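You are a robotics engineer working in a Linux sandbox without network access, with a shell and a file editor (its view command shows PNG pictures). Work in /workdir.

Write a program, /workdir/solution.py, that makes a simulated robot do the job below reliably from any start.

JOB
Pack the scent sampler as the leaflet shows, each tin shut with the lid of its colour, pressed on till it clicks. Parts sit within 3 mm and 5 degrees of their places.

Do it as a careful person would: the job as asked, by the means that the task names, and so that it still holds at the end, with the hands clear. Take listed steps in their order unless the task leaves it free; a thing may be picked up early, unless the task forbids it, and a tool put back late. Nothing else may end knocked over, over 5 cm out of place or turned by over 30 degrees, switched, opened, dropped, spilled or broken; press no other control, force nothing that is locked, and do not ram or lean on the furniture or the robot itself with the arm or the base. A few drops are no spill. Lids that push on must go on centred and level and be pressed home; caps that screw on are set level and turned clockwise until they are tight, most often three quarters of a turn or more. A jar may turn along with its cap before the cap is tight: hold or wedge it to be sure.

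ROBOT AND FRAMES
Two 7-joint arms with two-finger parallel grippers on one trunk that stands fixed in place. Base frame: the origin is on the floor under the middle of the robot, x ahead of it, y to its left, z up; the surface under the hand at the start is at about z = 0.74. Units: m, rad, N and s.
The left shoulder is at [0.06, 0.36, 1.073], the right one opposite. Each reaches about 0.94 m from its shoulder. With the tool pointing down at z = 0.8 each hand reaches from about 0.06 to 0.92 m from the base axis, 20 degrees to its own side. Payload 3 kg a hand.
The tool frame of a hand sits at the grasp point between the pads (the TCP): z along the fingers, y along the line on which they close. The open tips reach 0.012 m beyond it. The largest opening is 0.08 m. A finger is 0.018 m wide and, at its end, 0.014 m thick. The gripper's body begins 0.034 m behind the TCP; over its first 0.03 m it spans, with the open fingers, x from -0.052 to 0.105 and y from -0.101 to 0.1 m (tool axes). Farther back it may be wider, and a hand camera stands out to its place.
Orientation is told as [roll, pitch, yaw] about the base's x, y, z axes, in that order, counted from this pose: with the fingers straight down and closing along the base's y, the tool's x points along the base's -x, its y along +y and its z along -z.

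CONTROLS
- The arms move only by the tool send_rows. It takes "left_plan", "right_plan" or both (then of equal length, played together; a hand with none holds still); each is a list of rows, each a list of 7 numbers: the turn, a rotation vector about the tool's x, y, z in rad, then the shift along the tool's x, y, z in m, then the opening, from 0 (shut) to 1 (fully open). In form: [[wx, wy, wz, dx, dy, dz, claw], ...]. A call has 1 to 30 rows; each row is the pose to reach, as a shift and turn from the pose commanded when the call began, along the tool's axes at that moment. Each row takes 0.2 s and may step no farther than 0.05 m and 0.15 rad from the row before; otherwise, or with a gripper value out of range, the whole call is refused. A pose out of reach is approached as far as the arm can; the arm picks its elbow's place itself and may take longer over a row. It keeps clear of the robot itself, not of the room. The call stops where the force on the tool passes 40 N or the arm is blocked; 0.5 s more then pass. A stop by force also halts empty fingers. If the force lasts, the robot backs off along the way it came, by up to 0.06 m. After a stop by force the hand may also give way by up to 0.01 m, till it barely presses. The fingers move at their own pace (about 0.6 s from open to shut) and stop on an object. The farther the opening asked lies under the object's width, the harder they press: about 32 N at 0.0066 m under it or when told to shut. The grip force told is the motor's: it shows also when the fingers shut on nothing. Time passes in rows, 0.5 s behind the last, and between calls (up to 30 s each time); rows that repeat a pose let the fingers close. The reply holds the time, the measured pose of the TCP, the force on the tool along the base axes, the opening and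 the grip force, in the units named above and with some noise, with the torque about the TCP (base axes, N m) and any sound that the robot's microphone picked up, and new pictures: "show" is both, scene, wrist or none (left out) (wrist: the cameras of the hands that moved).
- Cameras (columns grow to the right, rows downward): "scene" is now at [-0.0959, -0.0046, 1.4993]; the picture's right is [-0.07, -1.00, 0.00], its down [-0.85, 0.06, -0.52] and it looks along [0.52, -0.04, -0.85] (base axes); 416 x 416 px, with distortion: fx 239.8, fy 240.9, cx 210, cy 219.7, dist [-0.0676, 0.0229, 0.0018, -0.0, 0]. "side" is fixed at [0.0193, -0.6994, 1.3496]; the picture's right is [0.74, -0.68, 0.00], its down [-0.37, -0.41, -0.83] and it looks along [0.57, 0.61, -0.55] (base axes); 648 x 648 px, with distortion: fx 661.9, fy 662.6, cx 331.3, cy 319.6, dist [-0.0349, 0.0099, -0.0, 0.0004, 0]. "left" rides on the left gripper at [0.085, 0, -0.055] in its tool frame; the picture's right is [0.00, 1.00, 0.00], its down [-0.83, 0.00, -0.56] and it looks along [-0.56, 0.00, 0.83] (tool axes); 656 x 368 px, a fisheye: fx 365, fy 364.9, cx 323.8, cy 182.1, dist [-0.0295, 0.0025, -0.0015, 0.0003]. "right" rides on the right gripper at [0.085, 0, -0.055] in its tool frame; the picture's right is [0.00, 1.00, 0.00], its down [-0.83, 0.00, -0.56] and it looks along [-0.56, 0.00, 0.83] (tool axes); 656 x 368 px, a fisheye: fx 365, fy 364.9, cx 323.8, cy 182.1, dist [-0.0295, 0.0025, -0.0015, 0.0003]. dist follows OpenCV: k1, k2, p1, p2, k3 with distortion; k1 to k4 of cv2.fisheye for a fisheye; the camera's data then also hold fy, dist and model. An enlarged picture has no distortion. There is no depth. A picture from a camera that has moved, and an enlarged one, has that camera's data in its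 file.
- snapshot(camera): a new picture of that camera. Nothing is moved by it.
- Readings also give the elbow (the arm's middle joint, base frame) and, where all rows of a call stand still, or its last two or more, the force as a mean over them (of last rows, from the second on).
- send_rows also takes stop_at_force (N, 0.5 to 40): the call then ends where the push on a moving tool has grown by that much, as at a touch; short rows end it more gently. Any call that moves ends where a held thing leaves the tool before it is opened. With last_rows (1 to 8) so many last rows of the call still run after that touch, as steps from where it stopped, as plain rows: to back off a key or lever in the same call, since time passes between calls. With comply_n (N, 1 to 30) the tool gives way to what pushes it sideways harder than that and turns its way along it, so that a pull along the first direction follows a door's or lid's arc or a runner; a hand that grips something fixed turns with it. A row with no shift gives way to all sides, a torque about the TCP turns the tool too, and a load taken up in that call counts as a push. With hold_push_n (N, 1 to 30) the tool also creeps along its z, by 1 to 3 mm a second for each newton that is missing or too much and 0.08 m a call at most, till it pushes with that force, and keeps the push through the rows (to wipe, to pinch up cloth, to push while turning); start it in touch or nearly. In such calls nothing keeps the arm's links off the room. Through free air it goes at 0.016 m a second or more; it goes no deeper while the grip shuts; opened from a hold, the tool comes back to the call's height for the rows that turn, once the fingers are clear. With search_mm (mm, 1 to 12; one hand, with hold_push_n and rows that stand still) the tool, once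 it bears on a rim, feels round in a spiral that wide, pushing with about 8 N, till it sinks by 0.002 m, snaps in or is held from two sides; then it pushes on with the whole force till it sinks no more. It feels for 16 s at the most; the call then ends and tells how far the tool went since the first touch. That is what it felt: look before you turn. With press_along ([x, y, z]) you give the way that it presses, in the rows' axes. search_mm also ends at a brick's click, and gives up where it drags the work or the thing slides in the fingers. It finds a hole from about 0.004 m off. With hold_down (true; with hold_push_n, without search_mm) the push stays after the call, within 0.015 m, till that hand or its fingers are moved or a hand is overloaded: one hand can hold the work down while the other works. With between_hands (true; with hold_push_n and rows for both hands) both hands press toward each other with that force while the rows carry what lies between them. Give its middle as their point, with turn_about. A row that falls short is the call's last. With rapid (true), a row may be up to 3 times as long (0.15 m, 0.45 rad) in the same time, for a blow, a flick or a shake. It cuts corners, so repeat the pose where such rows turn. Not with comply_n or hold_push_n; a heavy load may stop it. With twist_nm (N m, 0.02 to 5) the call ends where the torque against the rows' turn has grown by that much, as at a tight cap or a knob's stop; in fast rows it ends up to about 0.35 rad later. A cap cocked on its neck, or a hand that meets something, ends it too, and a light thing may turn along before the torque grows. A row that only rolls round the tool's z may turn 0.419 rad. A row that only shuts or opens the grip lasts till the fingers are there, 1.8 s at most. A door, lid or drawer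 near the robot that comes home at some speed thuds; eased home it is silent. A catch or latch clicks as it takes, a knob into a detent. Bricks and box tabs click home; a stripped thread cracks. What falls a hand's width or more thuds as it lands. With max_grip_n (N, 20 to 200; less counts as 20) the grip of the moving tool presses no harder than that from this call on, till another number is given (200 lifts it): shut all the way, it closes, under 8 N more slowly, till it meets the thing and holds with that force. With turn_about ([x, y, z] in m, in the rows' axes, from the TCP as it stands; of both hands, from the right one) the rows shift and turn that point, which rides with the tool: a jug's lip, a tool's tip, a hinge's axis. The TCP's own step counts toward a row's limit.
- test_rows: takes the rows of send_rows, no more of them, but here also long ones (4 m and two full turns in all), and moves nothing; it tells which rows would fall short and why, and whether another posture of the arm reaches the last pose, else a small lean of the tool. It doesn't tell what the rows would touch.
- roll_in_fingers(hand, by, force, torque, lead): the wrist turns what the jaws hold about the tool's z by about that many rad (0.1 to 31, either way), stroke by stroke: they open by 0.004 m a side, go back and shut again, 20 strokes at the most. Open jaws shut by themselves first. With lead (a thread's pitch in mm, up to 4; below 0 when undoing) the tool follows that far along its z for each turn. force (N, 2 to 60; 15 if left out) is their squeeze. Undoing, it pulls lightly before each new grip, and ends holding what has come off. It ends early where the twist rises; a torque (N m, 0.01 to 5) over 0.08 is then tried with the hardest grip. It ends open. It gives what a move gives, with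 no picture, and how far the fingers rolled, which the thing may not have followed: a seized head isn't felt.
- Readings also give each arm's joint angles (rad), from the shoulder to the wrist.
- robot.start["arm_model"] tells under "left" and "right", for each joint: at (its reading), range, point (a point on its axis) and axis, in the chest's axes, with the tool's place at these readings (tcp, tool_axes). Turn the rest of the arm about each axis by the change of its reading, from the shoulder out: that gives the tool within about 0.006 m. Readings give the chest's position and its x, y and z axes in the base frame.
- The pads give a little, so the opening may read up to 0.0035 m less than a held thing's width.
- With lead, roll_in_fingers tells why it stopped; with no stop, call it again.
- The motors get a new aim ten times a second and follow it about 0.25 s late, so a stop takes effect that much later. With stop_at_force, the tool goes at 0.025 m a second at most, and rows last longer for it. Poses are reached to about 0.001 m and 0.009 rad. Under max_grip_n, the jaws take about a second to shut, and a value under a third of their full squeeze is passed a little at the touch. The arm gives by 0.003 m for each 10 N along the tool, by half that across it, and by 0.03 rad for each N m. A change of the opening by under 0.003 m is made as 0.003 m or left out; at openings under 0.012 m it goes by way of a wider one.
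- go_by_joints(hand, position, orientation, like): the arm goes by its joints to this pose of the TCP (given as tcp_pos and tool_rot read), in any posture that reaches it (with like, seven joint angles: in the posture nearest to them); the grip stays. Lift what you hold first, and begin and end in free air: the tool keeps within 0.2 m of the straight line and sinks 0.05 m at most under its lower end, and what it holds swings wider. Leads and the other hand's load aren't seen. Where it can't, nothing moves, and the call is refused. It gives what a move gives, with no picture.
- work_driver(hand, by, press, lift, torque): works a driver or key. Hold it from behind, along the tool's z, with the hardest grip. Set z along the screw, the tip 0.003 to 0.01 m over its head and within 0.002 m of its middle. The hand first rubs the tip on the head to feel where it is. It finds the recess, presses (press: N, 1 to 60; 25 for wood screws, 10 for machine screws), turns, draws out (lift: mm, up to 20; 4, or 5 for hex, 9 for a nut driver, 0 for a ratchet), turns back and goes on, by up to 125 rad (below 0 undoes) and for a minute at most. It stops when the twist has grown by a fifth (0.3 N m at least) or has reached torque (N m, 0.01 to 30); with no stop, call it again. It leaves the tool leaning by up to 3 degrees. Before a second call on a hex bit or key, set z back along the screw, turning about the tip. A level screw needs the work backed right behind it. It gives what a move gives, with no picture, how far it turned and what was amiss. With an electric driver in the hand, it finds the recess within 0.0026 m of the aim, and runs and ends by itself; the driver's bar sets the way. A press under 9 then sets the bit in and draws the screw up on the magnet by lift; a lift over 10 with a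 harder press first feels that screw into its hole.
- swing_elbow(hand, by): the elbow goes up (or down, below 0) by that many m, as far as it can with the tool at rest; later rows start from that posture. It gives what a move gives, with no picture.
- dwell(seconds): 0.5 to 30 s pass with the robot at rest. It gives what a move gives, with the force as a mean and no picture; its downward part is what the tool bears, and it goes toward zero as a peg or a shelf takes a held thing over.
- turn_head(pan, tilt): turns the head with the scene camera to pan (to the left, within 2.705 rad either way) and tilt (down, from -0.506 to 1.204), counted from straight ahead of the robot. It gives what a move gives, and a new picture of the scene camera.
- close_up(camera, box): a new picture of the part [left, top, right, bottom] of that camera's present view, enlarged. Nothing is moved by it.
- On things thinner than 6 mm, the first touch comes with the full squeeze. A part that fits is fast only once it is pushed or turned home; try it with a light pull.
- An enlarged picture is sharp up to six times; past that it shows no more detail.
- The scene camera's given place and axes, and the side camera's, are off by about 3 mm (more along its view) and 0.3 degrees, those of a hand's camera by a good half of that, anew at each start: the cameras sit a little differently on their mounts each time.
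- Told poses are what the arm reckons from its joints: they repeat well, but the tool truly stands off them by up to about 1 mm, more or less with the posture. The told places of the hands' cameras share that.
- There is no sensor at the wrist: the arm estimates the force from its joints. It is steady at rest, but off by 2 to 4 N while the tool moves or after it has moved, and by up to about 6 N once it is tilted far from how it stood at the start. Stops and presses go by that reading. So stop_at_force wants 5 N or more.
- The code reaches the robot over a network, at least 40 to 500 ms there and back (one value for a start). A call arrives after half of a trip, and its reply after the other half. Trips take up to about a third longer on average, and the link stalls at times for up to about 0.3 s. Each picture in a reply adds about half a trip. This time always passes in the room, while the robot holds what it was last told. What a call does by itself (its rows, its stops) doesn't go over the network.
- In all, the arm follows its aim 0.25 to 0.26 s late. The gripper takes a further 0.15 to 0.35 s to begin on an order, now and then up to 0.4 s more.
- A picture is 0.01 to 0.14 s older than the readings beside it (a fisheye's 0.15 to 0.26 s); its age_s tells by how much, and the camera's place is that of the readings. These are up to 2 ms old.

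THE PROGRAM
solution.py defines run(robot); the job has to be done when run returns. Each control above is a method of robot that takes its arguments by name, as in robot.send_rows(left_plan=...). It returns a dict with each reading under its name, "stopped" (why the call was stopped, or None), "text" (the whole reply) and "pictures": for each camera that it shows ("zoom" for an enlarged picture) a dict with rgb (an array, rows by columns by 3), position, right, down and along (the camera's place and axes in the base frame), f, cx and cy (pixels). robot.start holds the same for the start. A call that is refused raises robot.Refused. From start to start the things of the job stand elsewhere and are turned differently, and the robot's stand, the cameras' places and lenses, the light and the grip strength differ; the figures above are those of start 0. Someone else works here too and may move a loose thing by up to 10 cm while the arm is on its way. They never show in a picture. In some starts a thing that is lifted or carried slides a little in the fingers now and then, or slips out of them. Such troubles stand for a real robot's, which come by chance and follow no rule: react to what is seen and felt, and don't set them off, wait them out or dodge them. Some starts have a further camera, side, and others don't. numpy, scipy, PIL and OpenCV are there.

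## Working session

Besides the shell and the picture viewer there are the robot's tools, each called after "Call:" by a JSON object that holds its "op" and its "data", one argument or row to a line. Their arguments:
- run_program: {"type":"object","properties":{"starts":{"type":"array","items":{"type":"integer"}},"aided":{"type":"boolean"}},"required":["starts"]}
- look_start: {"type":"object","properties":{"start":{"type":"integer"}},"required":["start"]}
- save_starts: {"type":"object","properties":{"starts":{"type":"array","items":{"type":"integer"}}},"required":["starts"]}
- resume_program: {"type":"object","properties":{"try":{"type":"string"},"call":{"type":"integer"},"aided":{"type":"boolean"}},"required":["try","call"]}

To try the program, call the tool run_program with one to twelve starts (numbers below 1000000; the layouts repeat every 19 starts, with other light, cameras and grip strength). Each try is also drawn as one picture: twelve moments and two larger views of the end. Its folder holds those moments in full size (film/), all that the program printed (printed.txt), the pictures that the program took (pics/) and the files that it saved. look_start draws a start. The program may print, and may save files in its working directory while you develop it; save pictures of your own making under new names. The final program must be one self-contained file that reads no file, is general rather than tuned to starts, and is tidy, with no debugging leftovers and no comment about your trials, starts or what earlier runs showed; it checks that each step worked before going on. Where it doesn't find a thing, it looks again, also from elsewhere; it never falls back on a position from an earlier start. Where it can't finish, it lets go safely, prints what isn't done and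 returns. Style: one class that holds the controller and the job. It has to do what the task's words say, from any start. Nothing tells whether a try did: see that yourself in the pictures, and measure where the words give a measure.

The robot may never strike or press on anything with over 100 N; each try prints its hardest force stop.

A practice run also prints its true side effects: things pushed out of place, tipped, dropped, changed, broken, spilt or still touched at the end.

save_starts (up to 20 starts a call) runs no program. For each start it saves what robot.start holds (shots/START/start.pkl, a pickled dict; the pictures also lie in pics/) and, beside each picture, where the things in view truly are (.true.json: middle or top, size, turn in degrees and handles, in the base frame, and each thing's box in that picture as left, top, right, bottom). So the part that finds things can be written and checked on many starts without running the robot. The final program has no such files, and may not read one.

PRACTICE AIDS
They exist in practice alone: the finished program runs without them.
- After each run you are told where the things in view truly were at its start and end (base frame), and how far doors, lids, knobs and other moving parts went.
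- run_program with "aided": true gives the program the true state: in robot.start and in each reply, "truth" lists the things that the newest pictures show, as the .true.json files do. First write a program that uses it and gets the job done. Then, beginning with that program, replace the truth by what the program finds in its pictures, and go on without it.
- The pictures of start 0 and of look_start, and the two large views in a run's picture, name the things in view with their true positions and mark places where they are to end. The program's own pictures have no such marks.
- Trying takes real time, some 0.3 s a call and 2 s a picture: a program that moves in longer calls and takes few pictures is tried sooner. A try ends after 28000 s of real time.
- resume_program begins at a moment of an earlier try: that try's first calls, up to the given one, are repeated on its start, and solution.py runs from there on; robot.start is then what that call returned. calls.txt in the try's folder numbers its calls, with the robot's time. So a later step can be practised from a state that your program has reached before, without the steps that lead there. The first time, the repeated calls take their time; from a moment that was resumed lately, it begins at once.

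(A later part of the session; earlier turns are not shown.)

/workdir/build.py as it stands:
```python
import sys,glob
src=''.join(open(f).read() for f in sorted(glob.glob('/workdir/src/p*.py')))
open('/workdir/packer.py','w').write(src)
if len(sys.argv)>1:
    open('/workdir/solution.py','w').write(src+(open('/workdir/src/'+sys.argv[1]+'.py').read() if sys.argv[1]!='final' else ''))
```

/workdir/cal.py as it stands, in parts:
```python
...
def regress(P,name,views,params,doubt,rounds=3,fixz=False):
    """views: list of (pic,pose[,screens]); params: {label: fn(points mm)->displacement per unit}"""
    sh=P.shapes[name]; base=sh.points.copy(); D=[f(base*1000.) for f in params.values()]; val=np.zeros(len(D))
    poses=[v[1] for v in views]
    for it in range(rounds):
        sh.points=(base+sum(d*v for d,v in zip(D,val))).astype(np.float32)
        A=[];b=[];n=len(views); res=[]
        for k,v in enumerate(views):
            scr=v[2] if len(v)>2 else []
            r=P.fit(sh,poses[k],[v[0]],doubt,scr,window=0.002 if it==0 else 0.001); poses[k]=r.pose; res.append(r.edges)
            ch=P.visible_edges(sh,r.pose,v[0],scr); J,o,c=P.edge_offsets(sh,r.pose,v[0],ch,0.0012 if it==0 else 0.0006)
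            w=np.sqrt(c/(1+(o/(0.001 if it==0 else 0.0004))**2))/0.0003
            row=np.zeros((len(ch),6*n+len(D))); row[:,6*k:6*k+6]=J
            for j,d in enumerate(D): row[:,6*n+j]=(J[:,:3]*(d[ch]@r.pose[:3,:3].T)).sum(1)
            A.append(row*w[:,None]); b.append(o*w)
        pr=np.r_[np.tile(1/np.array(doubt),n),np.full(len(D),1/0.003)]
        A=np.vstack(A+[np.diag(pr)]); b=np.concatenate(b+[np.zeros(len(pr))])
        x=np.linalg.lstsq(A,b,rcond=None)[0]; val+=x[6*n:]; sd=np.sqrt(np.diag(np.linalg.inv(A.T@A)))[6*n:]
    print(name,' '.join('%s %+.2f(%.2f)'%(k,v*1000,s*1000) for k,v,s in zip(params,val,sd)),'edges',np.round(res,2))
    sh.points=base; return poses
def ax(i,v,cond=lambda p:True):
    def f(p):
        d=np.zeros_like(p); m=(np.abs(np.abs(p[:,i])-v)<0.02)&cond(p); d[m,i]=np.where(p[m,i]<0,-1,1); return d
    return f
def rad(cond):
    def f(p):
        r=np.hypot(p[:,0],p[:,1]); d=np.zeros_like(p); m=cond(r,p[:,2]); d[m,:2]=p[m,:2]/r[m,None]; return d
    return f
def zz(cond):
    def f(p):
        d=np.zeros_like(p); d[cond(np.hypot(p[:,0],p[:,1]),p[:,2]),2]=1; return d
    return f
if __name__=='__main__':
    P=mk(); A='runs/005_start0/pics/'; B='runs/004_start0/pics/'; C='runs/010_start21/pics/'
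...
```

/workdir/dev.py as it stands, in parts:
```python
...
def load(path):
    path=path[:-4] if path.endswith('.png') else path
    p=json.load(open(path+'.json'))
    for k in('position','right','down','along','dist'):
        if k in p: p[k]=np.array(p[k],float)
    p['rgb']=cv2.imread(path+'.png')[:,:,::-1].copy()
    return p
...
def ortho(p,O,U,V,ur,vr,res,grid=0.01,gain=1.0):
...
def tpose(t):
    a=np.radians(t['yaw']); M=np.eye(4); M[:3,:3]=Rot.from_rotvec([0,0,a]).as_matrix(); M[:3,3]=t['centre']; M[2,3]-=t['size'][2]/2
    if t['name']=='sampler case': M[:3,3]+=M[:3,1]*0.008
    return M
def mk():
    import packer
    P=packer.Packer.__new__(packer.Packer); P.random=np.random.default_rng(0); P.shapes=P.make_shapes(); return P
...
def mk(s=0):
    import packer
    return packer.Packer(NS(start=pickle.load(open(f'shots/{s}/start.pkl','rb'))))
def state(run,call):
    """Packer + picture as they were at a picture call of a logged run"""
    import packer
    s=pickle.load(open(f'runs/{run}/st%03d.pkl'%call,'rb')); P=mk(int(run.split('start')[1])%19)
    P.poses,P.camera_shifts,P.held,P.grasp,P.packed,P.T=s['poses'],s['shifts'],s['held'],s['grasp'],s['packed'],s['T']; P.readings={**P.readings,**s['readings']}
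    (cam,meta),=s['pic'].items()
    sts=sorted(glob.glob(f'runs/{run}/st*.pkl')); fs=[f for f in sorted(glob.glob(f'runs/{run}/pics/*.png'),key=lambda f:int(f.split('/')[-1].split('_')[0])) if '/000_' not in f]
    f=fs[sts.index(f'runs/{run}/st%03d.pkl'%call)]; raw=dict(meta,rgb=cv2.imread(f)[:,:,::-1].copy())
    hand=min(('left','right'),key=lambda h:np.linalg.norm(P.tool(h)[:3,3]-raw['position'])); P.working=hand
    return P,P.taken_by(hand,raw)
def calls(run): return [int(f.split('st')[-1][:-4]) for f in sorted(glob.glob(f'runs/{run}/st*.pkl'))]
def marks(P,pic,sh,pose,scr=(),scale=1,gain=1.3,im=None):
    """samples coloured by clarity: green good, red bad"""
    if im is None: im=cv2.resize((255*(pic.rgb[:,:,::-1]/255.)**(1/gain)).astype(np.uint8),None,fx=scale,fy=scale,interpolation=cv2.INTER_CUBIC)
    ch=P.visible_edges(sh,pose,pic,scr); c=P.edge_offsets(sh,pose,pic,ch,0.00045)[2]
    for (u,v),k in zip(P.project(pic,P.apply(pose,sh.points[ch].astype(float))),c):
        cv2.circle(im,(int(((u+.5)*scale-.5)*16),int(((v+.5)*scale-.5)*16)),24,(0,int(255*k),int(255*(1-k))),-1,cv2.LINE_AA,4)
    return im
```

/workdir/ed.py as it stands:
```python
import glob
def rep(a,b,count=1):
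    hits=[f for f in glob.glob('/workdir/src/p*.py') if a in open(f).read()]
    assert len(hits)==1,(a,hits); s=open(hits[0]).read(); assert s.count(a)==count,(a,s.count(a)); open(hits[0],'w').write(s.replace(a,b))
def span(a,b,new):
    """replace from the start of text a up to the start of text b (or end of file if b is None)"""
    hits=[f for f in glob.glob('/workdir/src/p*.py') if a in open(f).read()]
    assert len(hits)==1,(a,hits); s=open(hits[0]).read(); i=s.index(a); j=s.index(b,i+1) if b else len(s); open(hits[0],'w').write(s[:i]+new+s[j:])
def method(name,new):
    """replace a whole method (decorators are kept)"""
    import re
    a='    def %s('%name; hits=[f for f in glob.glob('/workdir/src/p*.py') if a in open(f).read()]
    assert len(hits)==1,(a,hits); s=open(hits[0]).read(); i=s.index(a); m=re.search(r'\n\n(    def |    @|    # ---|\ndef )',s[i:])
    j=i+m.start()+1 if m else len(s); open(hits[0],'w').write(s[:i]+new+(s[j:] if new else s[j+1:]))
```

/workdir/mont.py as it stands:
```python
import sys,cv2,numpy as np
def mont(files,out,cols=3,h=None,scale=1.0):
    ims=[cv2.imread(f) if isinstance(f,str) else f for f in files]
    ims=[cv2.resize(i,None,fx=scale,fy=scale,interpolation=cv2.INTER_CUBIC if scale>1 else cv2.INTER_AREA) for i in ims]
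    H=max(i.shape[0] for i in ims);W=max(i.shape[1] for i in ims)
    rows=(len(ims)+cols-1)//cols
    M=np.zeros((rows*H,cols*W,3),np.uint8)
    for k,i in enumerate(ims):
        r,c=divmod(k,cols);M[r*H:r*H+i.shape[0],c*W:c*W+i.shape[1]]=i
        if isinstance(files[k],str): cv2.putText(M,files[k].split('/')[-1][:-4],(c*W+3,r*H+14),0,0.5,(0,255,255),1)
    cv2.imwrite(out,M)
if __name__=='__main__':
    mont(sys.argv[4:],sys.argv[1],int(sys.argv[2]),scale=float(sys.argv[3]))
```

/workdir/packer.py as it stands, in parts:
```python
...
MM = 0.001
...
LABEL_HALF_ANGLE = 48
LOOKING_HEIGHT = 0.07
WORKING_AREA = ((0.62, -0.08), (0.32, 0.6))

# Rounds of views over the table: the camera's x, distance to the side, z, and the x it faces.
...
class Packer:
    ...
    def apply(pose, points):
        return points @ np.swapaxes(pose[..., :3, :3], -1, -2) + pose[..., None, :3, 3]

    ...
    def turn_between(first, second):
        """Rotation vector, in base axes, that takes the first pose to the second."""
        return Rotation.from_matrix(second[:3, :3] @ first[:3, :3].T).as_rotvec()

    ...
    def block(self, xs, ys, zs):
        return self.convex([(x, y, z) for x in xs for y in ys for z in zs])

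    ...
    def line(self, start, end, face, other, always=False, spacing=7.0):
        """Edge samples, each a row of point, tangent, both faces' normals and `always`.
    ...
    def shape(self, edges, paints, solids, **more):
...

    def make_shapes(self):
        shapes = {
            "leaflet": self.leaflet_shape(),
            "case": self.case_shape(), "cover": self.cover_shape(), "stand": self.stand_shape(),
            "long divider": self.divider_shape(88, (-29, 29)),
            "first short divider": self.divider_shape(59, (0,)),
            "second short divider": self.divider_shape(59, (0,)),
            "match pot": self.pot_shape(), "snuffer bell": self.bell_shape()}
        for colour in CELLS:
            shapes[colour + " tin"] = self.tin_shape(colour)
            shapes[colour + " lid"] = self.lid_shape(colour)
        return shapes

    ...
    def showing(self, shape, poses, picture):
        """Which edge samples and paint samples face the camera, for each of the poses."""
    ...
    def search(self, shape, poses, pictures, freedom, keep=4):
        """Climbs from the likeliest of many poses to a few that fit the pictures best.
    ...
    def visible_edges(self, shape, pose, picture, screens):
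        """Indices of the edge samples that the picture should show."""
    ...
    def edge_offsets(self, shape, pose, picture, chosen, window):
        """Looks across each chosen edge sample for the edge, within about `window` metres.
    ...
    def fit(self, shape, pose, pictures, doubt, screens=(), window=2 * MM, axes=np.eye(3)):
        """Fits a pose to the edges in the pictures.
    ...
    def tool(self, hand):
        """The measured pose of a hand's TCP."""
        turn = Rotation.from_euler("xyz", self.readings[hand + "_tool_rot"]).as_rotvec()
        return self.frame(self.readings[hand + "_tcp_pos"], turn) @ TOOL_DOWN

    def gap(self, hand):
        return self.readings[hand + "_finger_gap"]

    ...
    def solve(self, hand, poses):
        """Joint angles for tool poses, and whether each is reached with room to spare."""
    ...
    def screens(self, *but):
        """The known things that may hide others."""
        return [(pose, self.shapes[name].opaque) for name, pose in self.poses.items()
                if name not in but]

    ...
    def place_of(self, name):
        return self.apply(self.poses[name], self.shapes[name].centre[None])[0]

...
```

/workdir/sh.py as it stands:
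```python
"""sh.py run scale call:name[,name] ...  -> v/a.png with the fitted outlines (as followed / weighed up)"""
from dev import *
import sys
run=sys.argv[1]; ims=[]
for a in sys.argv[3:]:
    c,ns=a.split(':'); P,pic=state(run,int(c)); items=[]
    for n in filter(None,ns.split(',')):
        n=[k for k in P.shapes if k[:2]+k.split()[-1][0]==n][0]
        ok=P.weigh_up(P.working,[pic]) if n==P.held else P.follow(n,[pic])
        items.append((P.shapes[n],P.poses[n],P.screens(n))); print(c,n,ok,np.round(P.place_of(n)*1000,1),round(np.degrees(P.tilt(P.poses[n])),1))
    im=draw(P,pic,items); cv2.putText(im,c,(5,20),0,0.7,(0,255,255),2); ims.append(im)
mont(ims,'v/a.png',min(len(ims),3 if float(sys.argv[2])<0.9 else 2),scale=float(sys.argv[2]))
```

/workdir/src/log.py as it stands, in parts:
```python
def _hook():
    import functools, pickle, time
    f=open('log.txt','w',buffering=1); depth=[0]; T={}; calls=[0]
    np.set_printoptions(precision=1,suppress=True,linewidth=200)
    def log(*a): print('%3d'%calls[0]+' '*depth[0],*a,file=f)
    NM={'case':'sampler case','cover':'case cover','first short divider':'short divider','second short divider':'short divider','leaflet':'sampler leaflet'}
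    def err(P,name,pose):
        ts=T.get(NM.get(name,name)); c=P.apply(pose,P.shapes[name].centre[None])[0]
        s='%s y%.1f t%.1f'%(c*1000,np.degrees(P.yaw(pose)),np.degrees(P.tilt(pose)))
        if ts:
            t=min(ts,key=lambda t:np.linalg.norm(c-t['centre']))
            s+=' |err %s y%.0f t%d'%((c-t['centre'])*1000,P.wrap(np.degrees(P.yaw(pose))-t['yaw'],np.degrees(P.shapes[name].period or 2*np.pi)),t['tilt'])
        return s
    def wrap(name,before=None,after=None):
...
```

View /workdir/v/a.png

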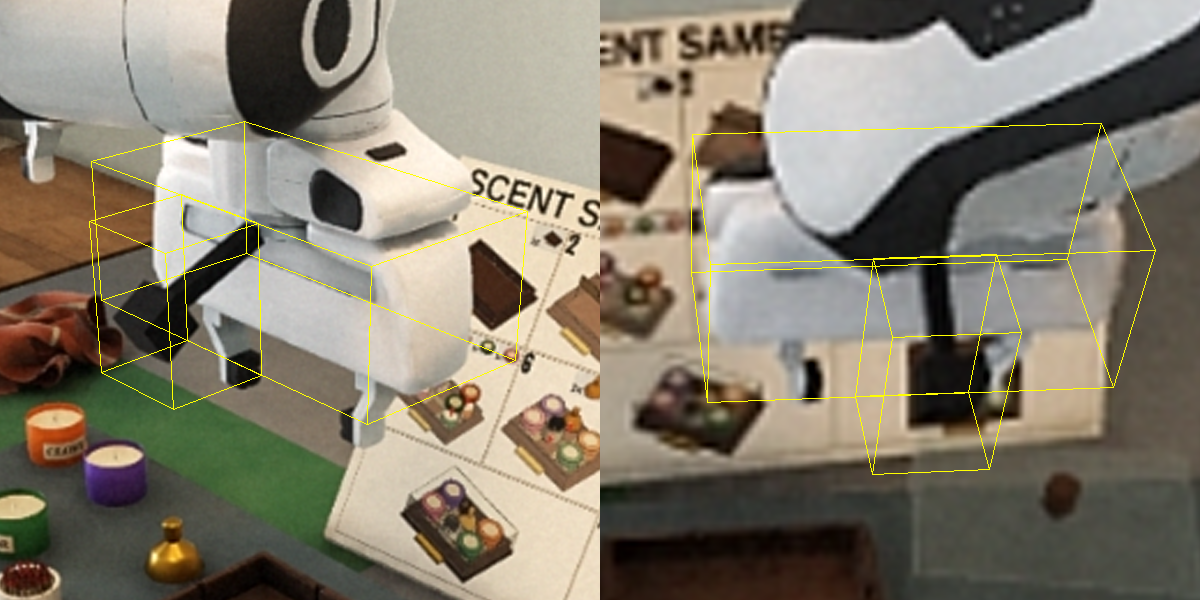

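```bash
cd /workdir; grep seek runs/015_start20/log.txt | head -18 | cut -c1-110; python sh.py 015_start20 0.6 8: 57:lod 85:fid 118:fid 125:sed 53:
```

```text
 10  seek leaflet s0.73 [912.2 -14.3 872.8] y-93.8 t0.0
 10  seek case s0.69 [569. -77. 767.] y-179.8 t0.0 |err [-2. -1.  0.] y0 t0
 10  seek long divider s0.74 [ 542.1 -312.   769. ] y90.6 t0.0 |err [-0.9 -0.   0. ] y1 t0
 10  seek first short divider s0.76 [ 502.1 -339.9  769. ] y90.2 t0.0 |err [ -0.9 -27.9   0. ] y0 t0
 10  seek second short divider s0.66 [ 461.4 -351.6  769. ] y90.2 t0.0 |err [ -1.6 -39.6   0. ] y0 t0
 10  seek purple tin s0.53 [688.3 218.2 770. ] y0.2 t0.0 |err [-2.7  0.2 -0. ] y94 t0
 10  seek orange tin s0.66 [ 484.6 -282.6  797. ] y90.1 t86.4 |err [-209.4 -587.6   27. ] y-44 t0
 10  seek green tin s0.60 [585.6 217.8 770. ] y-2.5 t0.0 |err [-2.4 -0.2 -0. ] y87 t0
 10  seek pink tin s0.56 [585.9 302.9 770. ] y-0.2 t0.0 |err [-2.1 -0.1 -0. ] y90 t0
 10  seek purple lid s0.80 [480.3 222.8 757.2] y1.3 t0.0 |err [-2.7 -0.2  0.2] y91 t0
 10  seek orange lid s0.85 [521.2  52.3 757.2] y0.6 t0.0 |err [-1.8 -1.7  0.2] y-155 t0
 10  seek green lid s0.80 [480.7 308.6 757.2] y1.5 t0.0 |err [-2.3  0.6  0.2] y91 t0
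 10  seek pink lid s0.84 [524.  136.9 757.2] y-0.8 t0.0 |err [-2.  -1.1  0.2] y89 t0
 10  seek match pot s0.86 [618.  115.8 772. ] y1.2 t0.0 |err [-2.  -1.2  0. ] y89 t0
 10  seek snuffer bell s0.64 [709.1 109.5 772. ] y-0.3 t0.0 |err [-1.9 -1.5  0. ] y-176 t0
 10  seek cover s0.53 [ 728.7 -386.2  787.7] y101.8 t6.4 |err [-4.3  0.8  2.7] y-0 t5
 53  seek orange tin s0.22 [ 503.6 -296.   770. ] y-4.5 t0.0 |err [-190.4 -601.    -0. ] y-139 t0
 81  seek orange tin s0.12 [ 520.3 -330.7  770. ] y0.3 t0.0 |err [-173.7 -635.7   -0. ] y-134 t0
57 long divider True [ 542.2 -310.9  769. ] 0.0
85 first short divider False [ 502.1 -339.9  769. ] 0.0
118 first short divider True [597.4 -81.5 771. ] 0.0
125 second short divider False [ 461.4 -351.6  769. ] 0.0
```

View /workdir/v/a.png

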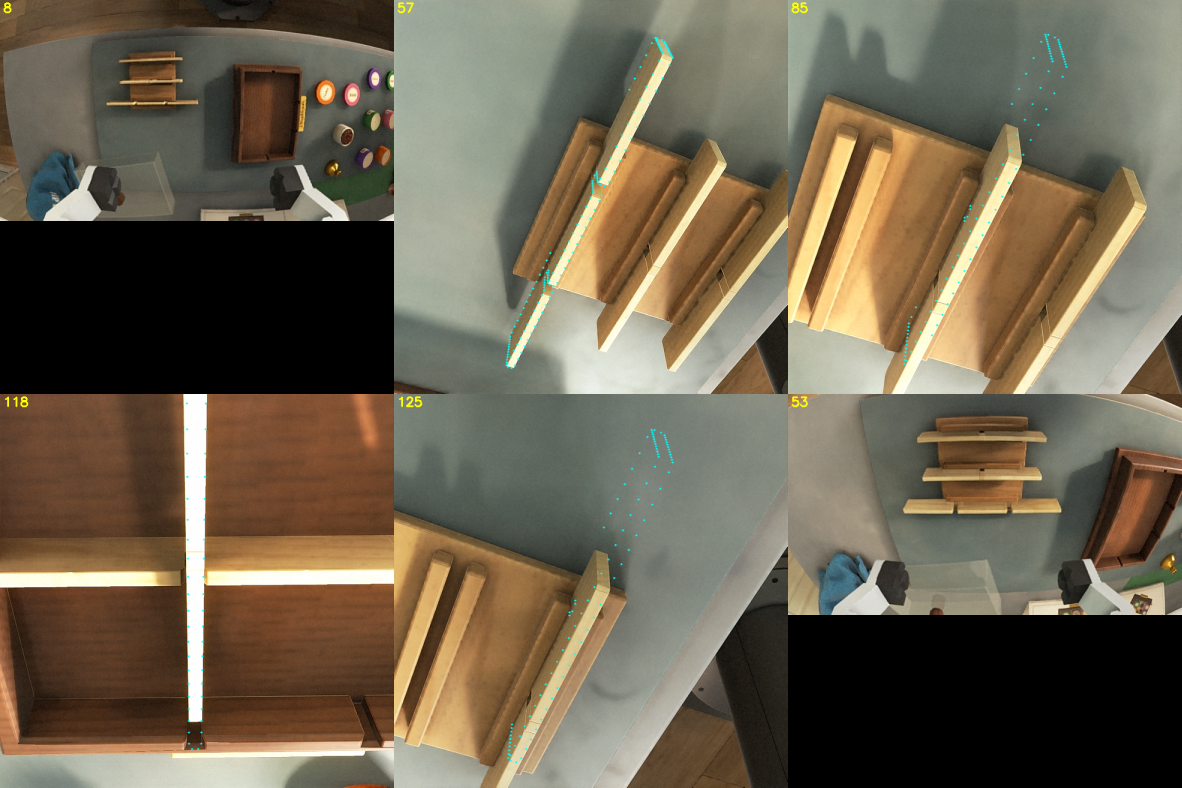

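```bash
cd /workdir; cat > ba.py <<'E'
"""bundle adjustment over logged runs: camera errors and shape dimensions"""
from dev import *
from cal import ax,rad,zz
import sys,os,scipy.sparse as sp,scipy.sparse.linalg as spl
NM={'case':'sampler case','cover':'case cover','first short divider':'short divider','second short divider':'short divider'}
near=lambda a,b,t=0.03:np.abs(a-b)<t
plate=lambda p:(p[:,1]<-70.5)&(np.abs(p[:,0])<38.5); rest=lambda p:~plate(p)
def params(kind,p):
    r,z=np.hypot(p[:,0],p[:,1]),p[:,2]; out={}
    if kind=='case':
        for i in(0,1):
            for v in np.unique(np.abs(p[:,i]).round(2)):
                if near(np.abs(p[:,i]),v).sum()>=(6 if v<84 and i else 4) and v>(37 if i==0 else 55) and near(np.abs(p[:,i]),v).sum()>7: out['%s%.1f'%('xy'[i],v)]=ax(i,v)(p)
        for v in np.unique(z.round(2)):
            if near(z,v).sum()>12 and not near(v,30): out['z%.1f'%v]=zz(lambda r,z:near(z,v))(p)
    elif kind=='cover':
        out={'x':ax(0,np.abs(p[:,0]).max())(p),'y':ax(1,np.abs(p[:,1]).max())(p),'top':zz(lambda r,z:(r>30)&near(z,z[r>30].max()))(p),'z0':zz(lambda r,z:near(z,z.min()))(p),'kr':rad(lambda r,z:r<14)(p),'ktop':zz(lambda r,z:near(z,z.max()))(p),'kbot':zz(lambda r,z:(r<14)&near(z,z[r<14].min()))(p)}
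    elif kind=='divider':
        out={'x':ax(0,np.abs(p[:,0]).max())(p),'y':ax(1,np.abs(p[:,1]).max())(p),'top':zz(lambda r,z:near(z,z.max()))(p),'z0':zz(lambda r,z:near(z,z.min()))(p)}
    else:
        keys,cnt=np.unique(np.c_[r,z].round(1),axis=0,return_counts=True); ring=np.zeros(len(p),bool)
        T=SH.tangents
        for (a,b) in keys:
            m=near(r,a,.06)&near(z,b,.06)&(np.abs(T[:,2])<0.01)
            if m.sum()>8: out['r%.1f@%.1f'%(a,b)]=rad(lambda r,z:m)(p); out['z%.1f@%.1f'%(b,a)]=zz(lambda r,z:m)(p); ring|=m
        out['flank']=rad(lambda r,z:~ring&(r>8))(p)
    return out
def gather(run):
    global SH
    obs=[]
    for c in calls(run):
        s=pickle.load(open(f'runs/{run}/st%03d.pkl'%c,'rb'))
        if 'zoom' not in s['pic']: continue
        P,pic=state(run,c); h=P.working; R=P.tool(h)[:3,:3]; pic0=pic.position-R@P.camera_shifts[h]
        for n in P.poses:
            if n==P.held or n in('stand','leaflet') or NM.get(n,n) not in P.T: continue
            sh=SH=P.shapes[n]; t=min(P.T[NM.get(n,n)],key=lambda t:np.linalg.norm(P.place_of(n)-t['centre']))
            if t['tilt'] or np.linalg.norm(P.place_of(n)-t['centre'])>0.006: continue
            pose=tpose(t); pose[2,3]=min((0.752,0.758,0.76),key=lambda z:abs(z-pose[2,3]))
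            if t['centre'][2]>0.79 and n!='cover': continue
            if n=='cover' and pose[2,3]!=0.752: continue
            scr=P.screens(n); ch=P.visible_edges(sh,pose,pic,scr)
            if len(ch)<(0.35 if n=='case' else 0.75)*P.showing(sh,pose[None],pic)[0].sum(): continue
            f=P.fit(sh,pose,[pic],[.003,.003,.002,.003,.003,.01 if sh.period else 1e-6],scr)
            if f.edges<0.5: continue
            ch=P.visible_edges(sh,f.pose,pic,scr); J,o,cl=P.edge_offsets(sh,f.pose,pic,ch,0.0006)
            cen=P.apply(f.pose,sh.centre[None])[0]; d=np.r_[cen-P.apply(pose,sh.centre[None])[0]-(pic.position-pic0),P.turn_between(pose,f.pose)]
            kind=n.split()[-1]; D={k:(J[:,:3]*(v[ch]@f.pose[:3,:3].T)).sum(1) for k,v in params(kind,sh.points*1000.).items()}
            obs.append(dict(run=run,c=c,h=h,n=n,key=(n,tuple(t['centre']),t['yaw']),kind=kind,J=J,o=o,cl=cl,d=d,D=D,R=R,lever=cen-pic0,shift=P.camera_shifts[h].copy()))
    return obs
def skew(v): return np.array([[0,-v[2],v[1]],[v[2],0,-v[0]],[-v[1],v[0],0]])
if __name__=='__main__':
    obs=sum((gather(r) for r in sys.argv[1:]),[]); pickle.dump(obs,open('v/obs.pkl','wb')); idx={}; prior=[]
    def var(key,sig):
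        if key not in idx: idx[key]=len(prior); prior.extend(sig)
        return np.arange(len(sig))+idx[key]
    blocks=[]
    for b in obs:
        R,J=b['R'],b['J']; cam=np.zeros((6,6)); cam[:3,:3]=-R; cam[:3,3:]=skew(b['lever'])@R; cam[3:,3:]=-R
        cols=[var((b['run'],b['h']),[.002]*3+[.004]*3),var((b['run'],b['c']),[.0003]*3+[.0007]*3),var((b['run'],b['key']),[.0003,.0003,.0001,.001,.001,.005])]+[var((b['kind'],k),[.001]) for k in b['D']]
        blocks.append((np.concatenate(cols),np.column_stack([J@cam,J@cam,J]+list(b['D'].values())),b['o']+J@b['d'],b['cl']))
    x=np.zeros(len(prior)); first=True
    for it in range(5):
        H=np.diag(1/np.array(prior)**2); g=np.zeros(len(x))
        for (cols,A,y,cl),b in zip(blocks,obs):
            r=b['o'] if first else y-A@x[cols]; w=cl/(1+(r/0.0003)**2)/0.00025**2*min(1,80/len(y)); H[np.ix_(cols,cols)]+=(A.T*w)@A; g[cols]+=(A.T*w)@y
        x=np.linalg.solve(H,g); first=False
    sd=np.sqrt(np.diag(np.linalg.inv(H))); np.set_printoptions(precision=2,suppress=True)
    for k,i in idx.items():
        if k[1] in('left','right'): print(k,x[i:i+3]*1000,np.degrees(x[i+3:i+6]),'used',[b['shift'] for b in obs if (b['run'],b['h'])==k][-1]*1000)
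    pp=np.array([x[i:i+6] for k,i in idx.items() if isinstance(k[1],int)]); print('per picture rms',pp[:,:3].std(0)*1000,np.degrees(pp[:,3:].std(0)))
    for kind in sorted({b['kind'] for b in obs}): print(kind,sum(b['kind']==kind for b in obs),' '.join('%s %+.2f(%.2f)'%(k[1],x[i]*1000,sd[i]*1000) for k,i in idx.items() if k[0]==kind))
E
time python ba.py 014_start26 015_start20 015_start21 015_start22 015_start25
```

```text
('014_start26', 'left') [0.51 0.87 2.83] [0.06 0.01 0.22] used [0.76 0.13 0.58]
('014_start26', 'right') [-0.36  0.57  0.16] [0.06 0.06 0.04] used [-0.05 -0.01 -0.47]
('015_start20', 'left') [-2.4  -0.36  0.32] [-0.05  0.14  0.1 ] used [-0.83 -0.07 -0.3 ]
('015_start20', 'right') [ 2.06 -0.94 -1.03] [-0.15 -0.01  0.24] used [ 2.13 -0.69 -1.78]
('015_start21', 'left') [ 1.61  0.08 -0.66] [-0.05  0.12 -0.21] used [0. 0. 0.]
('015_start21', 'right') [-0.01 -0.49 -1.81] [-0.1   0.24 -0.27] used [ 0.48 -0.25 -1.27]
('015_start22', 'left') [-0.46 -0.03  0.49] [ 0.06  0.11 -0.14] used [0. 0. 0.]
('015_start22', 'right') [ 1.21 -0.28 -2.77] [-0.07  0.02  0.13] used [ 1.34 -0.16 -3.12]
('015_start25', 'left') [ 0.08 -0.32 -1.74] [0.1  0.05 0.04] used [0. 0. 0.]
('015_start25', 'right') [ 0.24  0.2  -0.77] [ 0.04  0.13 -0.24] used [ 0.86  0.53 -0.47]
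per picture rms [0.29 0.32 0.35] [0.02 0.02 0.02]
bell 13 r6.4@39.4 +0.05(0.06) z39.4@6.4 -0.26(0.13) r15.6@16.2 +0.14(0.15) z16.2@15.6 -0.77(0.25) r22.4@0.2 +0.10(0.03) z0.2@22.4 -0.06(0.12) flank +0.08(0.07)
case 55 x38.0 -0.19(0.05) x41.4 +0.00(1.00) x48.3 +0.00(1.00) x55.2 +0.00(1.00) x62.1 -0.00(1.00) x69.0 -0.00(1.00) x75.9 -0.00(1.00) x82.8 +0.00(1.00) x85.2 -0.08(0.04) x89.7 +0.00(1.00) x93.2 -0.15(0.04) x96.6 +0.00(1.00) x100.0 -0.07(0.04) y56.2 +0.01(0.03) y60.3 +0.00(1.00) y60.4 -0.00(0.03) y64.1 -0.22(0.03) y67.4 +0.00(1.00) y71.0 -0.09(0.03) y87.0 -0.10(0.05) z0.4 +0.01(0.16) z0.6 +0.26(0.09) z8.0 -0.79(0.09) z8.2 -0.57(0.07) z28.0 -0.21(0.04)
cover 2 x -0.38(0.15) y -0.47(0.12) top -2.71(0.39) z0 -0.81(0.58) kr -0.77(0.12) ktop -0.40(0.45) kbot -0.21(0.96)
divider 75 x -0.33(0.03) y +0.04(0.00) top -0.30(0.08) z0 -0.25(0.09)
lid 26 r17.0@10.4 +0.03(0.01) z10.4@17.0 +0.39(0.11) r26.3@9.9 +0.21(0.03) z9.9@26.3 -0.20(0.11) r26.4@0.0 +0.21(0.03) z0.0@26.4 -0.08(0.11) flank +0.18(0.04)
pot 15 r19.4@31.0 -0.02(0.03) z31.0@19.4 +0.69(0.10) r22.4@0.2 +0.05(0.04) z0.2@22.4 +1.01(0.12) r22.5@31.0 +0.02(0.04) z31.0@22.5 +0.71(0.13) flank -0.00(0.03)
tin 48 r23.2@35.9 -0.02(0.03) z35.9@23.2 -0.13(0.12) r23.9@0.2 +0.07(0.03) z0.2@23.9 +0.66(0.14) r23.9@35.9 -0.02(0.03) z35.9@23.9 -0.48(0.12) flank +0.12(0.02)
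real	2m22.553s
user	2m14.826s
sys	0m1.421s
```

```bash
cd /workdir; cat > t8.py <<'E'
from dev import *
P,pic=state('014_start26',56); P2,pic2=state('014_start26',43)
ims=[]
for s in (0,7):
    Q=mk(s); p=Q.robot.start['pictures']['right']; p={k:(np.array(v) if isinstance(v,list) else v) for k,v in p.items()}; t=Q.tool('right')
    g=Q.gap('right')/2
    for side in(1,-1):
        ims.append(ortho(p,t[:3,3]+side*g*t[:3,1],t[:3,0],t[:3,2],(-0.03,0.02),(-0.03,0.025),0.00011,0.005))
mont(ims[:3],'v/a.png',3,scale=1)
im=cv2.resize(p['rgb'][140:368,70:580,::-1],None,fx=2.6,fy=2.6,interpolation=cv2.INTER_CUBIC); cv2.imwrite('v/b.png',im)
E
python t8.py
```

```text
(no output)
```

View /workdir/v/b.png

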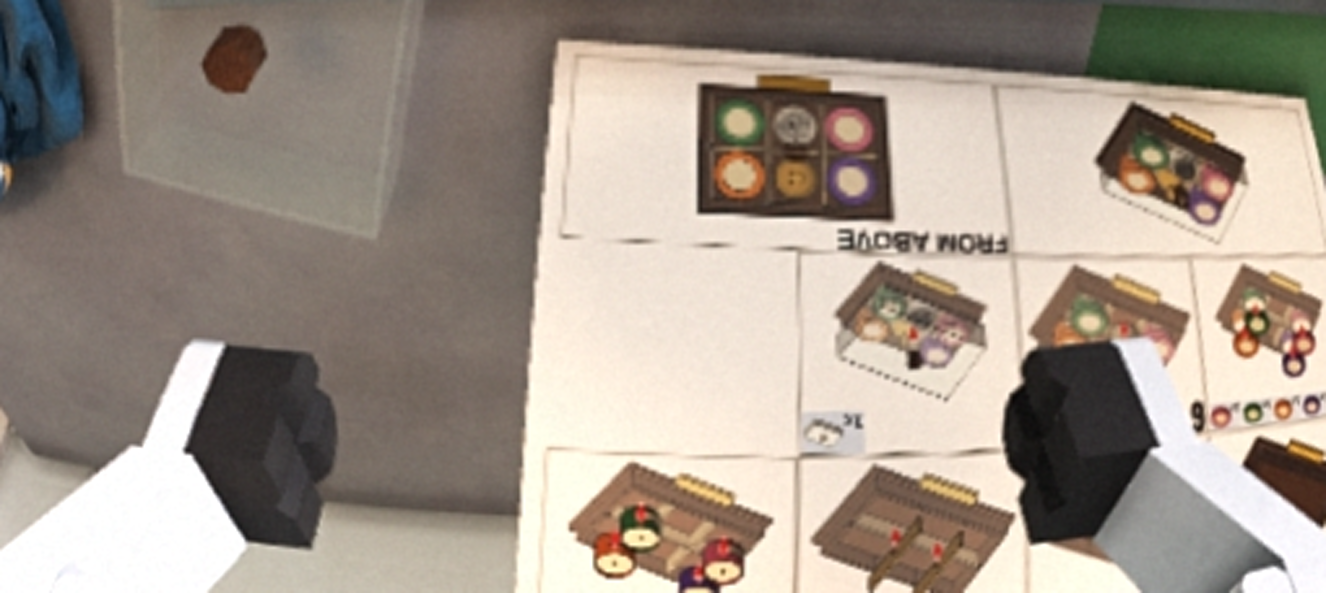

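View /workdir/v/a.png

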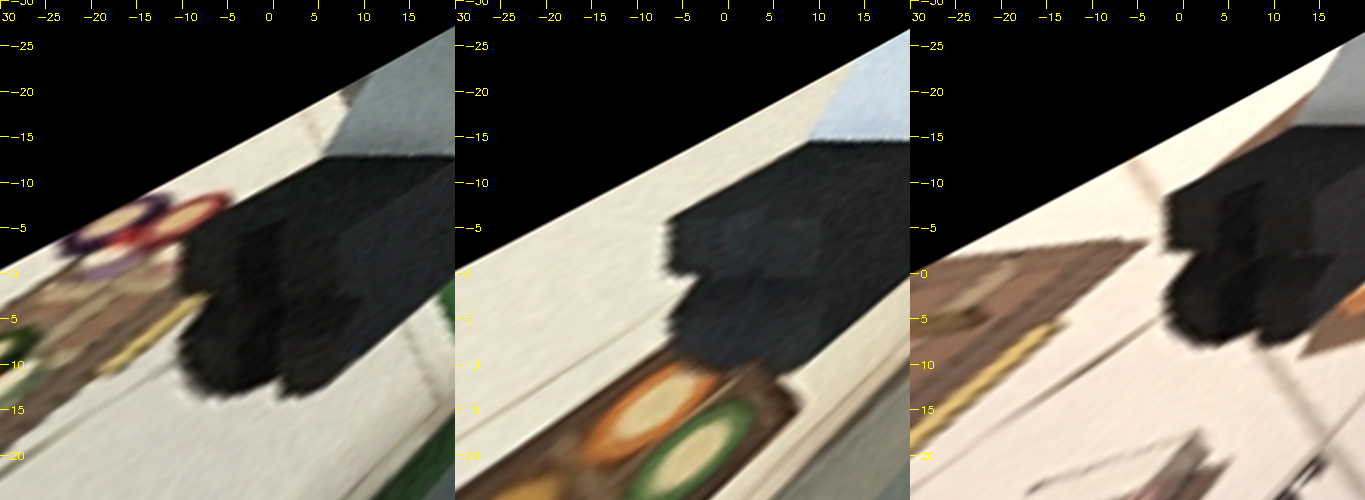

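```bash
cd /workdir; python - <<'E'
from ed import *
rep('''    def make_shapes(self):''','''    def pads_shape(self, gap):
        """The outlines of the fingers' black pads in the tool frame, centred on the camera."""
        edges, paints = [], []
        for side in (-1, 1):
            path = [(x, side * (gap / MM / 2 + y), z) for x, y, z in PAD_OUTLINE]
            for start, end in zip(path, path[1:]):
                start, end = np.array([[0.88, 0.12], [0.12, 0.88]]) @ [start, end]
                edges += self.line(start, end, (1, 0, 0), (1, 0, 0), True, 1.2)
            paints += [((9, side * (gap / MM / 2 + 10), z), (1, 0, 0), "white") for z in (-4, 2, 8)]
        return self.shape(edges, paints, [self.block((-9, 9), (-54, 54), (-7, 12))], opaque=[],
                          centre=self.mount[:3, 3])

    def make_shapes(self):''')
rep('LOOKING_HEIGHT = 0.07\n','LOOKING_HEIGHT = 0.07\nPAD_OUTLINE = ((8.75, 1, 12), (8.75, 7.6, 12), (8.75, 7.6, -6.5), (-8.75, 7.6, -6.5), (-8.75, 1, -6.5))\n')
E
python build.py; cat > t8.py <<'E'
from dev import *
import packer,sys
BA={('014_start26', 'left'):[0.51,0.87,2.83,0.06,0.01,0.22],('014_start26', 'right'):[-0.36,0.57,0.16,0.06,0.06,0.04],('015_start20', 'left'):[-2.4,-0.36,0.32,-0.05,0.14,0.1],('015_start20', 'right'):[2.06,-0.94,-1.03,-0.15,-0.01,0.24],('015_start21', 'left'):[1.61,0.08,-0.66,-0.05,0.12,-0.21],('015_start21', 'right'):[-0.01,-0.49,-1.81,-0.1,0.24,-0.27],('015_start22', 'left'):[-0.46,-0.03,0.49,0.06,0.11,-0.14],('015_start22', 'right'):[1.21,-0.28,-2.77,-0.07,0.02,0.13],('015_start25', 'left'):[0.08,-0.32,-1.74,0.1,0.05,0.04],('015_start25', 'right'):[0.24,0.2,-0.77,0.04,0.13,-0.24]}
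np.set_printoptions(precision=2,suppress=True,linewidth=200); ims=[]; rows=[]
def cal(P,pic,h):
    sh=P.pads_shape(P.gap(h)); t=P.tool(h); pic.screens=[]
    fs=[P.fit(sh,p,[pic],[.004]*3+[.002]*3,(),0.001) for p in P.search(sh,t[None],[pic],[.003]*3+[0,0,0],3)]
    f=max(fs,key=lambda f:f.edges); C=np.linalg.inv(f.pose)@t
    return sh,f,np.r_[(P.apply(C,sh.centre[None])[0]-sh.centre)*1000,np.degrees(Rot.from_matrix(C[:3,:3]).as_rotvec())]
for run in sorted({k[0] for k in BA}):
    for c in calls(run)[:4]:
        P,pic=state(run,c); h=P.working; sh,f,x=cal(P,pic,h); print(run,h,c,'e%.2f'%f.edges,x,x-BA[run,h]); rows.append(x-BA[run,h])
        if len(ims)<2: ims.append(marks(P,pic,sh,f.pose,(),3)[700:,300:1700])
print(np.mean(rows,0),np.std(rows,0))
mont(ims,'v/a.png',1,scale=1)
E
python t8.py
```

```text
014_start26 left 2 e0.82 [-3.47  1.01  3.12 -0.01  0.01 -0.  ] [-3.98  0.14  0.29 -0.07 -0.   -0.22]
014_start26 left 4 e0.81 [-3.1   1.26  3.45  0.    0.01 -0.  ] [-3.61  0.39  0.62 -0.06 -0.   -0.22]
014_start26 right 8 e0.79 [-2.26 -0.65  0.66  0.    0.01 -0.  ] [-1.9  -1.22  0.5  -0.06 -0.05 -0.04]
014_start26 right 10 e0.77 [-2.52 -0.23  0.16 -0.    0.01  0.  ] [-2.16 -0.8   0.   -0.06 -0.05 -0.04]
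015_start20 left 2 e0.77 [-5.27  0.36  0.5  -0.    0.    0.  ] [-2.87  0.72  0.18  0.05 -0.14 -0.1 ]
015_start20 left 4 e0.75 [-4.99  0.45  0.55  0.    0.01 -0.  ] [-2.59  0.81  0.23  0.05 -0.13 -0.1 ]
015_start20 right 8 e0.82 [-1.88 -1.38 -1.16 -0.04  0.    0.02] [-3.94 -0.44 -0.13  0.11  0.01 -0.22]
015_start20 right 10 e0.79 [-2.07 -1.49 -0.7  -0.04  0.01  0.02] [-4.13 -0.55  0.33  0.11  0.02 -0.22]
015_start21 left 2 e0.77 [-1.46  1.08 -0.07  0.01  0.   -0.01] [-3.07  1.    0.59  0.06 -0.12  0.2 ]
015_start21 left 4 e0.79 [-1.01  1.65 -0.47 -0.    0.    0.  ] [-2.62  1.57  0.19  0.05 -0.12  0.21]
015_start21 right 8 e0.78 [-3.1  -0.53 -2.28  0.    0.   -0.01] [-3.09 -0.04 -0.47  0.1  -0.24  0.26]
015_start21 right 10 e0.79 [-3.38 -0.41 -2.09  0.    0.   -0.  ] [-3.37  0.08 -0.28  0.1  -0.24  0.27]
015_start22 left 2 e0.77 [-4.24  0.44  0.36  0.03  0.   -0.02] [-3.78  0.47 -0.13 -0.03 -0.11  0.12]
015_start22 left 4 e0.78 [-3.89  0.76  0.93  0.02  0.01 -0.01] [-3.43  0.79  0.44 -0.04 -0.1   0.13]
015_start22 right 8 e0.83 [ 0.11 -1.47 -2.34 -0.02  0.    0.01] [-1.1  -1.19  0.43  0.05 -0.02 -0.12]
015_start22 right 10 e0.76 [ 0.18 -1.5  -3.33 -0.02  0.    0.01] [-1.03 -1.22 -0.56  0.05 -0.02 -0.12]
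015_start25 left 2 e0.76 [-3.76  0.65 -1.   -0.01  0.    0.01] [-3.84  0.97  0.74 -0.11 -0.05 -0.03]
015_start25 left 4 e0.76 [-3.67  0.82 -1.53  0.    0.   -0.  ] [-3.75  1.14  0.21 -0.1  -0.05 -0.04]
015_start25 right 8 e0.80 [-3.38  0.   -0.43 -0.01  0.    0.01] [-3.62 -0.2   0.34 -0.05 -0.13  0.25]
015_start25 right 10 e0.77 [-3.3  -0.29 -0.22 -0.    0.01  0.  ] [-3.54 -0.49  0.55 -0.04 -0.12  0.24]
[-3.07  0.1   0.2   0.01 -0.08  0.01] [0.89 0.82 0.35 0.07 0.07 0.18]
```

View /workdir/v/a.png

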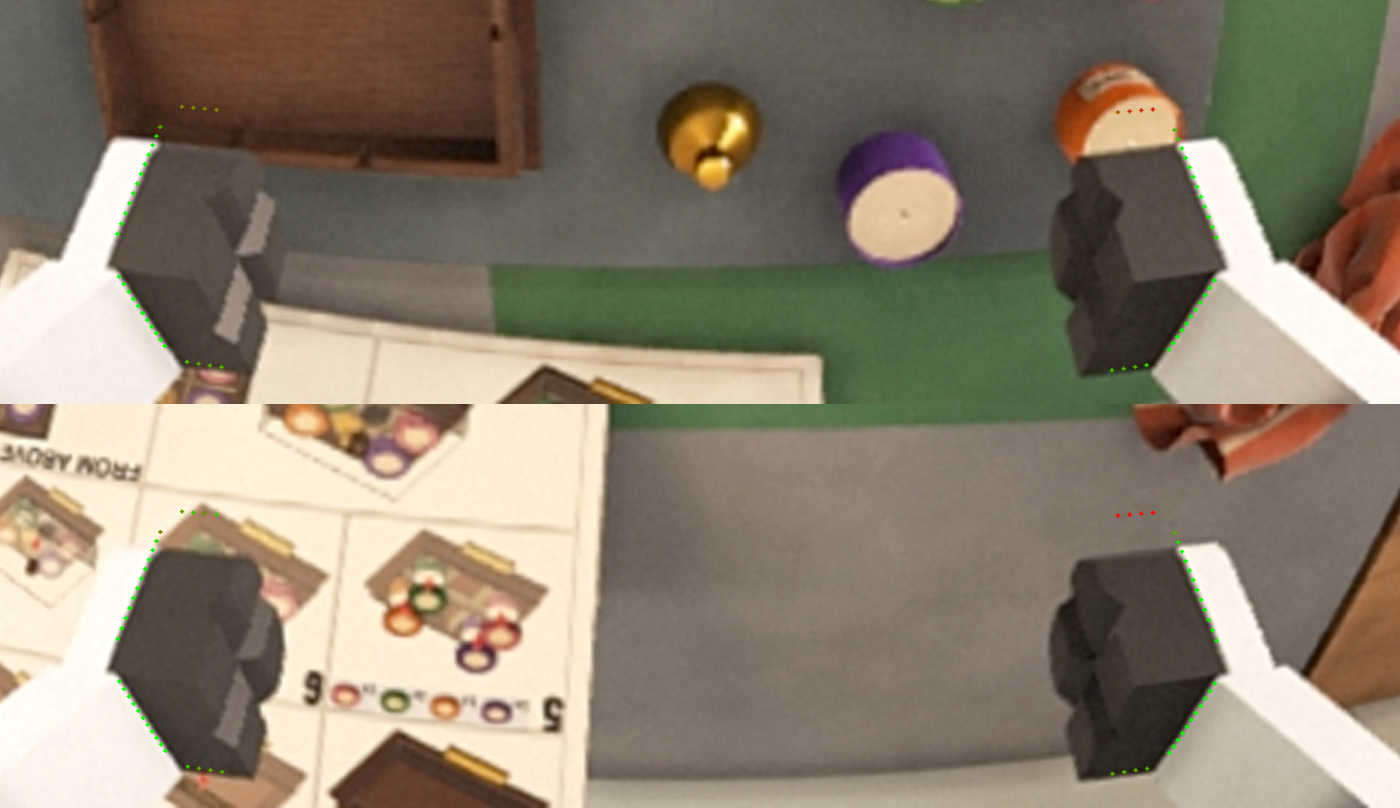

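```bash
cd /workdir; cat > t9.py <<'E'
exec(open('t8.py').read().split('for run in sorted')[0])
from scipy.optimize import least_squares
data=[]
for run in sorted({k[0] for k in BA}):
    for c in calls(run)[:4]:
        P,pic=state(run,c); data.append((P,pic,P.working,run,c))
def setp(v): packer.PAD_OUTLINE=((v[0],1,v[3]),(v[0],v[1],v[3]),(v[0],v[1],v[2]),(-v[4],v[1],v[2]),(-v[4],1,v[2]))
v=np.array([8.75,7.6,-8.,9.,8.75])
for it in range(4):
    setp(v); A=[];y=[]; rows=[]
    for k,(P,pic,h,run,c) in enumerate(data):
        sh,f,x=cal(P,pic,h); rows.append(np.r_[x-BA[run,h],f.edges]); ch=P.visible_edges(sh,f.pose,pic,()); J,o,cl=P.edge_offsets(sh,f.pose,pic,ch,0.0012 if it<2 else 0.0005); D=[]
        for j in range(5):
            setp(v+np.eye(5)[j]*0.01); s2=P.pads_shape(P.gap(h)); D.append((J[:,:3]*(((s2.points-sh.points)[ch]/0.01*1000)@f.pose[:3,:3].T)).sum(1) if len(s2.points)==len(sh.points) else 0*o)
        setp(v); R=f.pose[:3,:3]; w=np.sqrt(cl/(1+(o/0.0004)**2))/0.15
        M=np.zeros((len(o)+3,5+3*len(data))); M[:-3,:5]=np.array(D).T*w[:,None]; M[:-3,5+3*k:8+3*k]=-(J[:,:3]@R)*w[:,None]; M[-3:,5+3*k:8+3*k]=np.eye(3)/0.6
        ba=np.array(BA[run,h]); eq=ba[:3]+np.cross(np.radians(ba[3:]),[-85,0,55])
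        A.append(M); y.append(np.r_[o*1000*w,(eq-x[:3])/0.6]); rows[-1][:3]=x[:3]-eq
    s=np.linalg.lstsq(np.vstack(A),np.concatenate(y),rcond=None)[0]; v=v+s[:5]; print(v,np.mean(rows,0),np.std(rows,0))
print(np.array(rows)[:,[0,1,2,6]].T)
mont([marks(P,pic,sh,f.pose,(),3)[700:,300:1700]],'v/a.png',1,scale=1)
E
python t9.py
```

```text
[ 20.52   2.08 -12.16   2.4   -3.88] [-3.15  0.07 -1.42  0.01 -0.08  0.01  0.8 ] [0.9  0.81 0.4  0.07 0.07 0.18 0.02]
[ 33.24  -6.08 -20.63  -9.07 -19.94] [-0.16  0.15  0.1   0.01 -0.09  0.01  0.87] [1.26 0.87 0.59 0.07 0.07 0.18 0.06]
[ 43.25 -12.52 -27.18 -17.79 -33.06] [-0.13  0.04 -0.07  0.01 -0.09  0.01  0.67] [1.44 0.79 0.46 0.07 0.07 0.18 0.03]
[ 64.61 -26.27 -41.22 -36.62 -59.55] [-0.4   0.16 -0.07  0.01 -0.09  0.01  0.5 ] [1.54 1.09 1.15 0.09 0.07 0.18 0.05]
[[-0.61 -4.21  1.65  1.38  1.52  1.76 -1.33 -1.14 -0.37 -0.05 -0.06 -0.18 -0.38  0.06  1.38 -3.42 -1.78 -1.4  -0.41 -0.33]
 [ 0.32  3.08 -1.25 -0.81  0.95  1.08  0.02 -0.06  0.44  0.95 -0.78 -0.71  0.18  0.51 -0.75 -0.74  2.35  0.2  -0.73 -0.98]
 [-1.17 -3.74 -0.   -0.48 -0.36 -0.3  -0.14  0.53  0.57  0.1  -0.43 -0.14 -0.58  0.04  1.29  0.41  2.77  0.2  -0.15  0.08]
 [ 0.43  0.55  0.5   0.51  0.46  0.53  0.45  0.55  0.44  0.56  0.44  0.54  0.44  0.5   0.58  0.55  0.46  0.57  0.52  0.5 ]]
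```

```bash
cd /workdir; sed -i 's/s=np.linalg.lstsq(np.vstack(A),np.concatenate(y),rcond=None)\[0\]/A=np.vstack(A); A[:,0]=0; s=np.linalg.lstsq(A,np.concatenate(y),rcond=None)[0]/; s/((s2.points-sh.points)\[ch\]\/0.01\*1000)/((s2.points-sh.points)[ch].astype(float)\/0.01*1000)/; s/v=np.array(\[8.75,7.6,-8.,9.,8.75\])/v=np.array([8.75,7.6,-8.,9.5,8.75])/' t9.py; python t9.py
```

```text
[ 8.75  9.67 -4.38 13.75 10.67] [-3.16  0.07 -1.43  0.01 -0.08  0.01  0.79] [0.9  0.81 0.4  0.07 0.07 0.17 0.02]
[ 8.75  9.67 -4.47 13.66 10.81] [-0.19  0.19  0.12  0.   -0.08  0.01  0.81] [1.36 0.9  0.65 0.06 0.07 0.18 0.05]
[ 8.75  9.67 -4.37 13.74 10.83] [-0.02  0.07 -0.09  0.   -0.08  0.01  0.82] [0.9  0.82 0.43 0.06 0.07 0.17 0.02]
[ 8.75  9.67 -4.37 13.75 10.84] [-0.02  0.07  0.    0.   -0.08  0.01  0.82] [0.9  0.82 0.43 0.06 0.07 0.17 0.02]
[[-0.76 -0.45  1.14  0.87  0.04  0.3  -0.77 -0.89  0.03  0.48 -0.18 -0.49 -0.73 -0.44  2.03  2.16 -0.82 -0.74 -0.62 -0.54]
 [ 0.55  0.8  -1.08 -0.65  0.8   0.9  -0.27 -0.39  0.65  1.23 -0.52 -0.39  0.35  0.64 -1.12 -1.15  1.15  1.31 -0.51 -0.8 ]
 [ 0.38  0.71  0.36 -0.14 -0.06  0.01 -0.2   0.28  0.33 -0.08 -0.95 -0.77 -0.34  0.2   0.17 -0.78  0.53 -0.01  0.07  0.3 ]
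 [ 0.84  0.83  0.82  0.79  0.82  0.8   0.83  0.81  0.8   0.83  0.81  0.84  0.81  0.83  0.85  0.8   0.8   0.81  0.82  0.8 ]]
```

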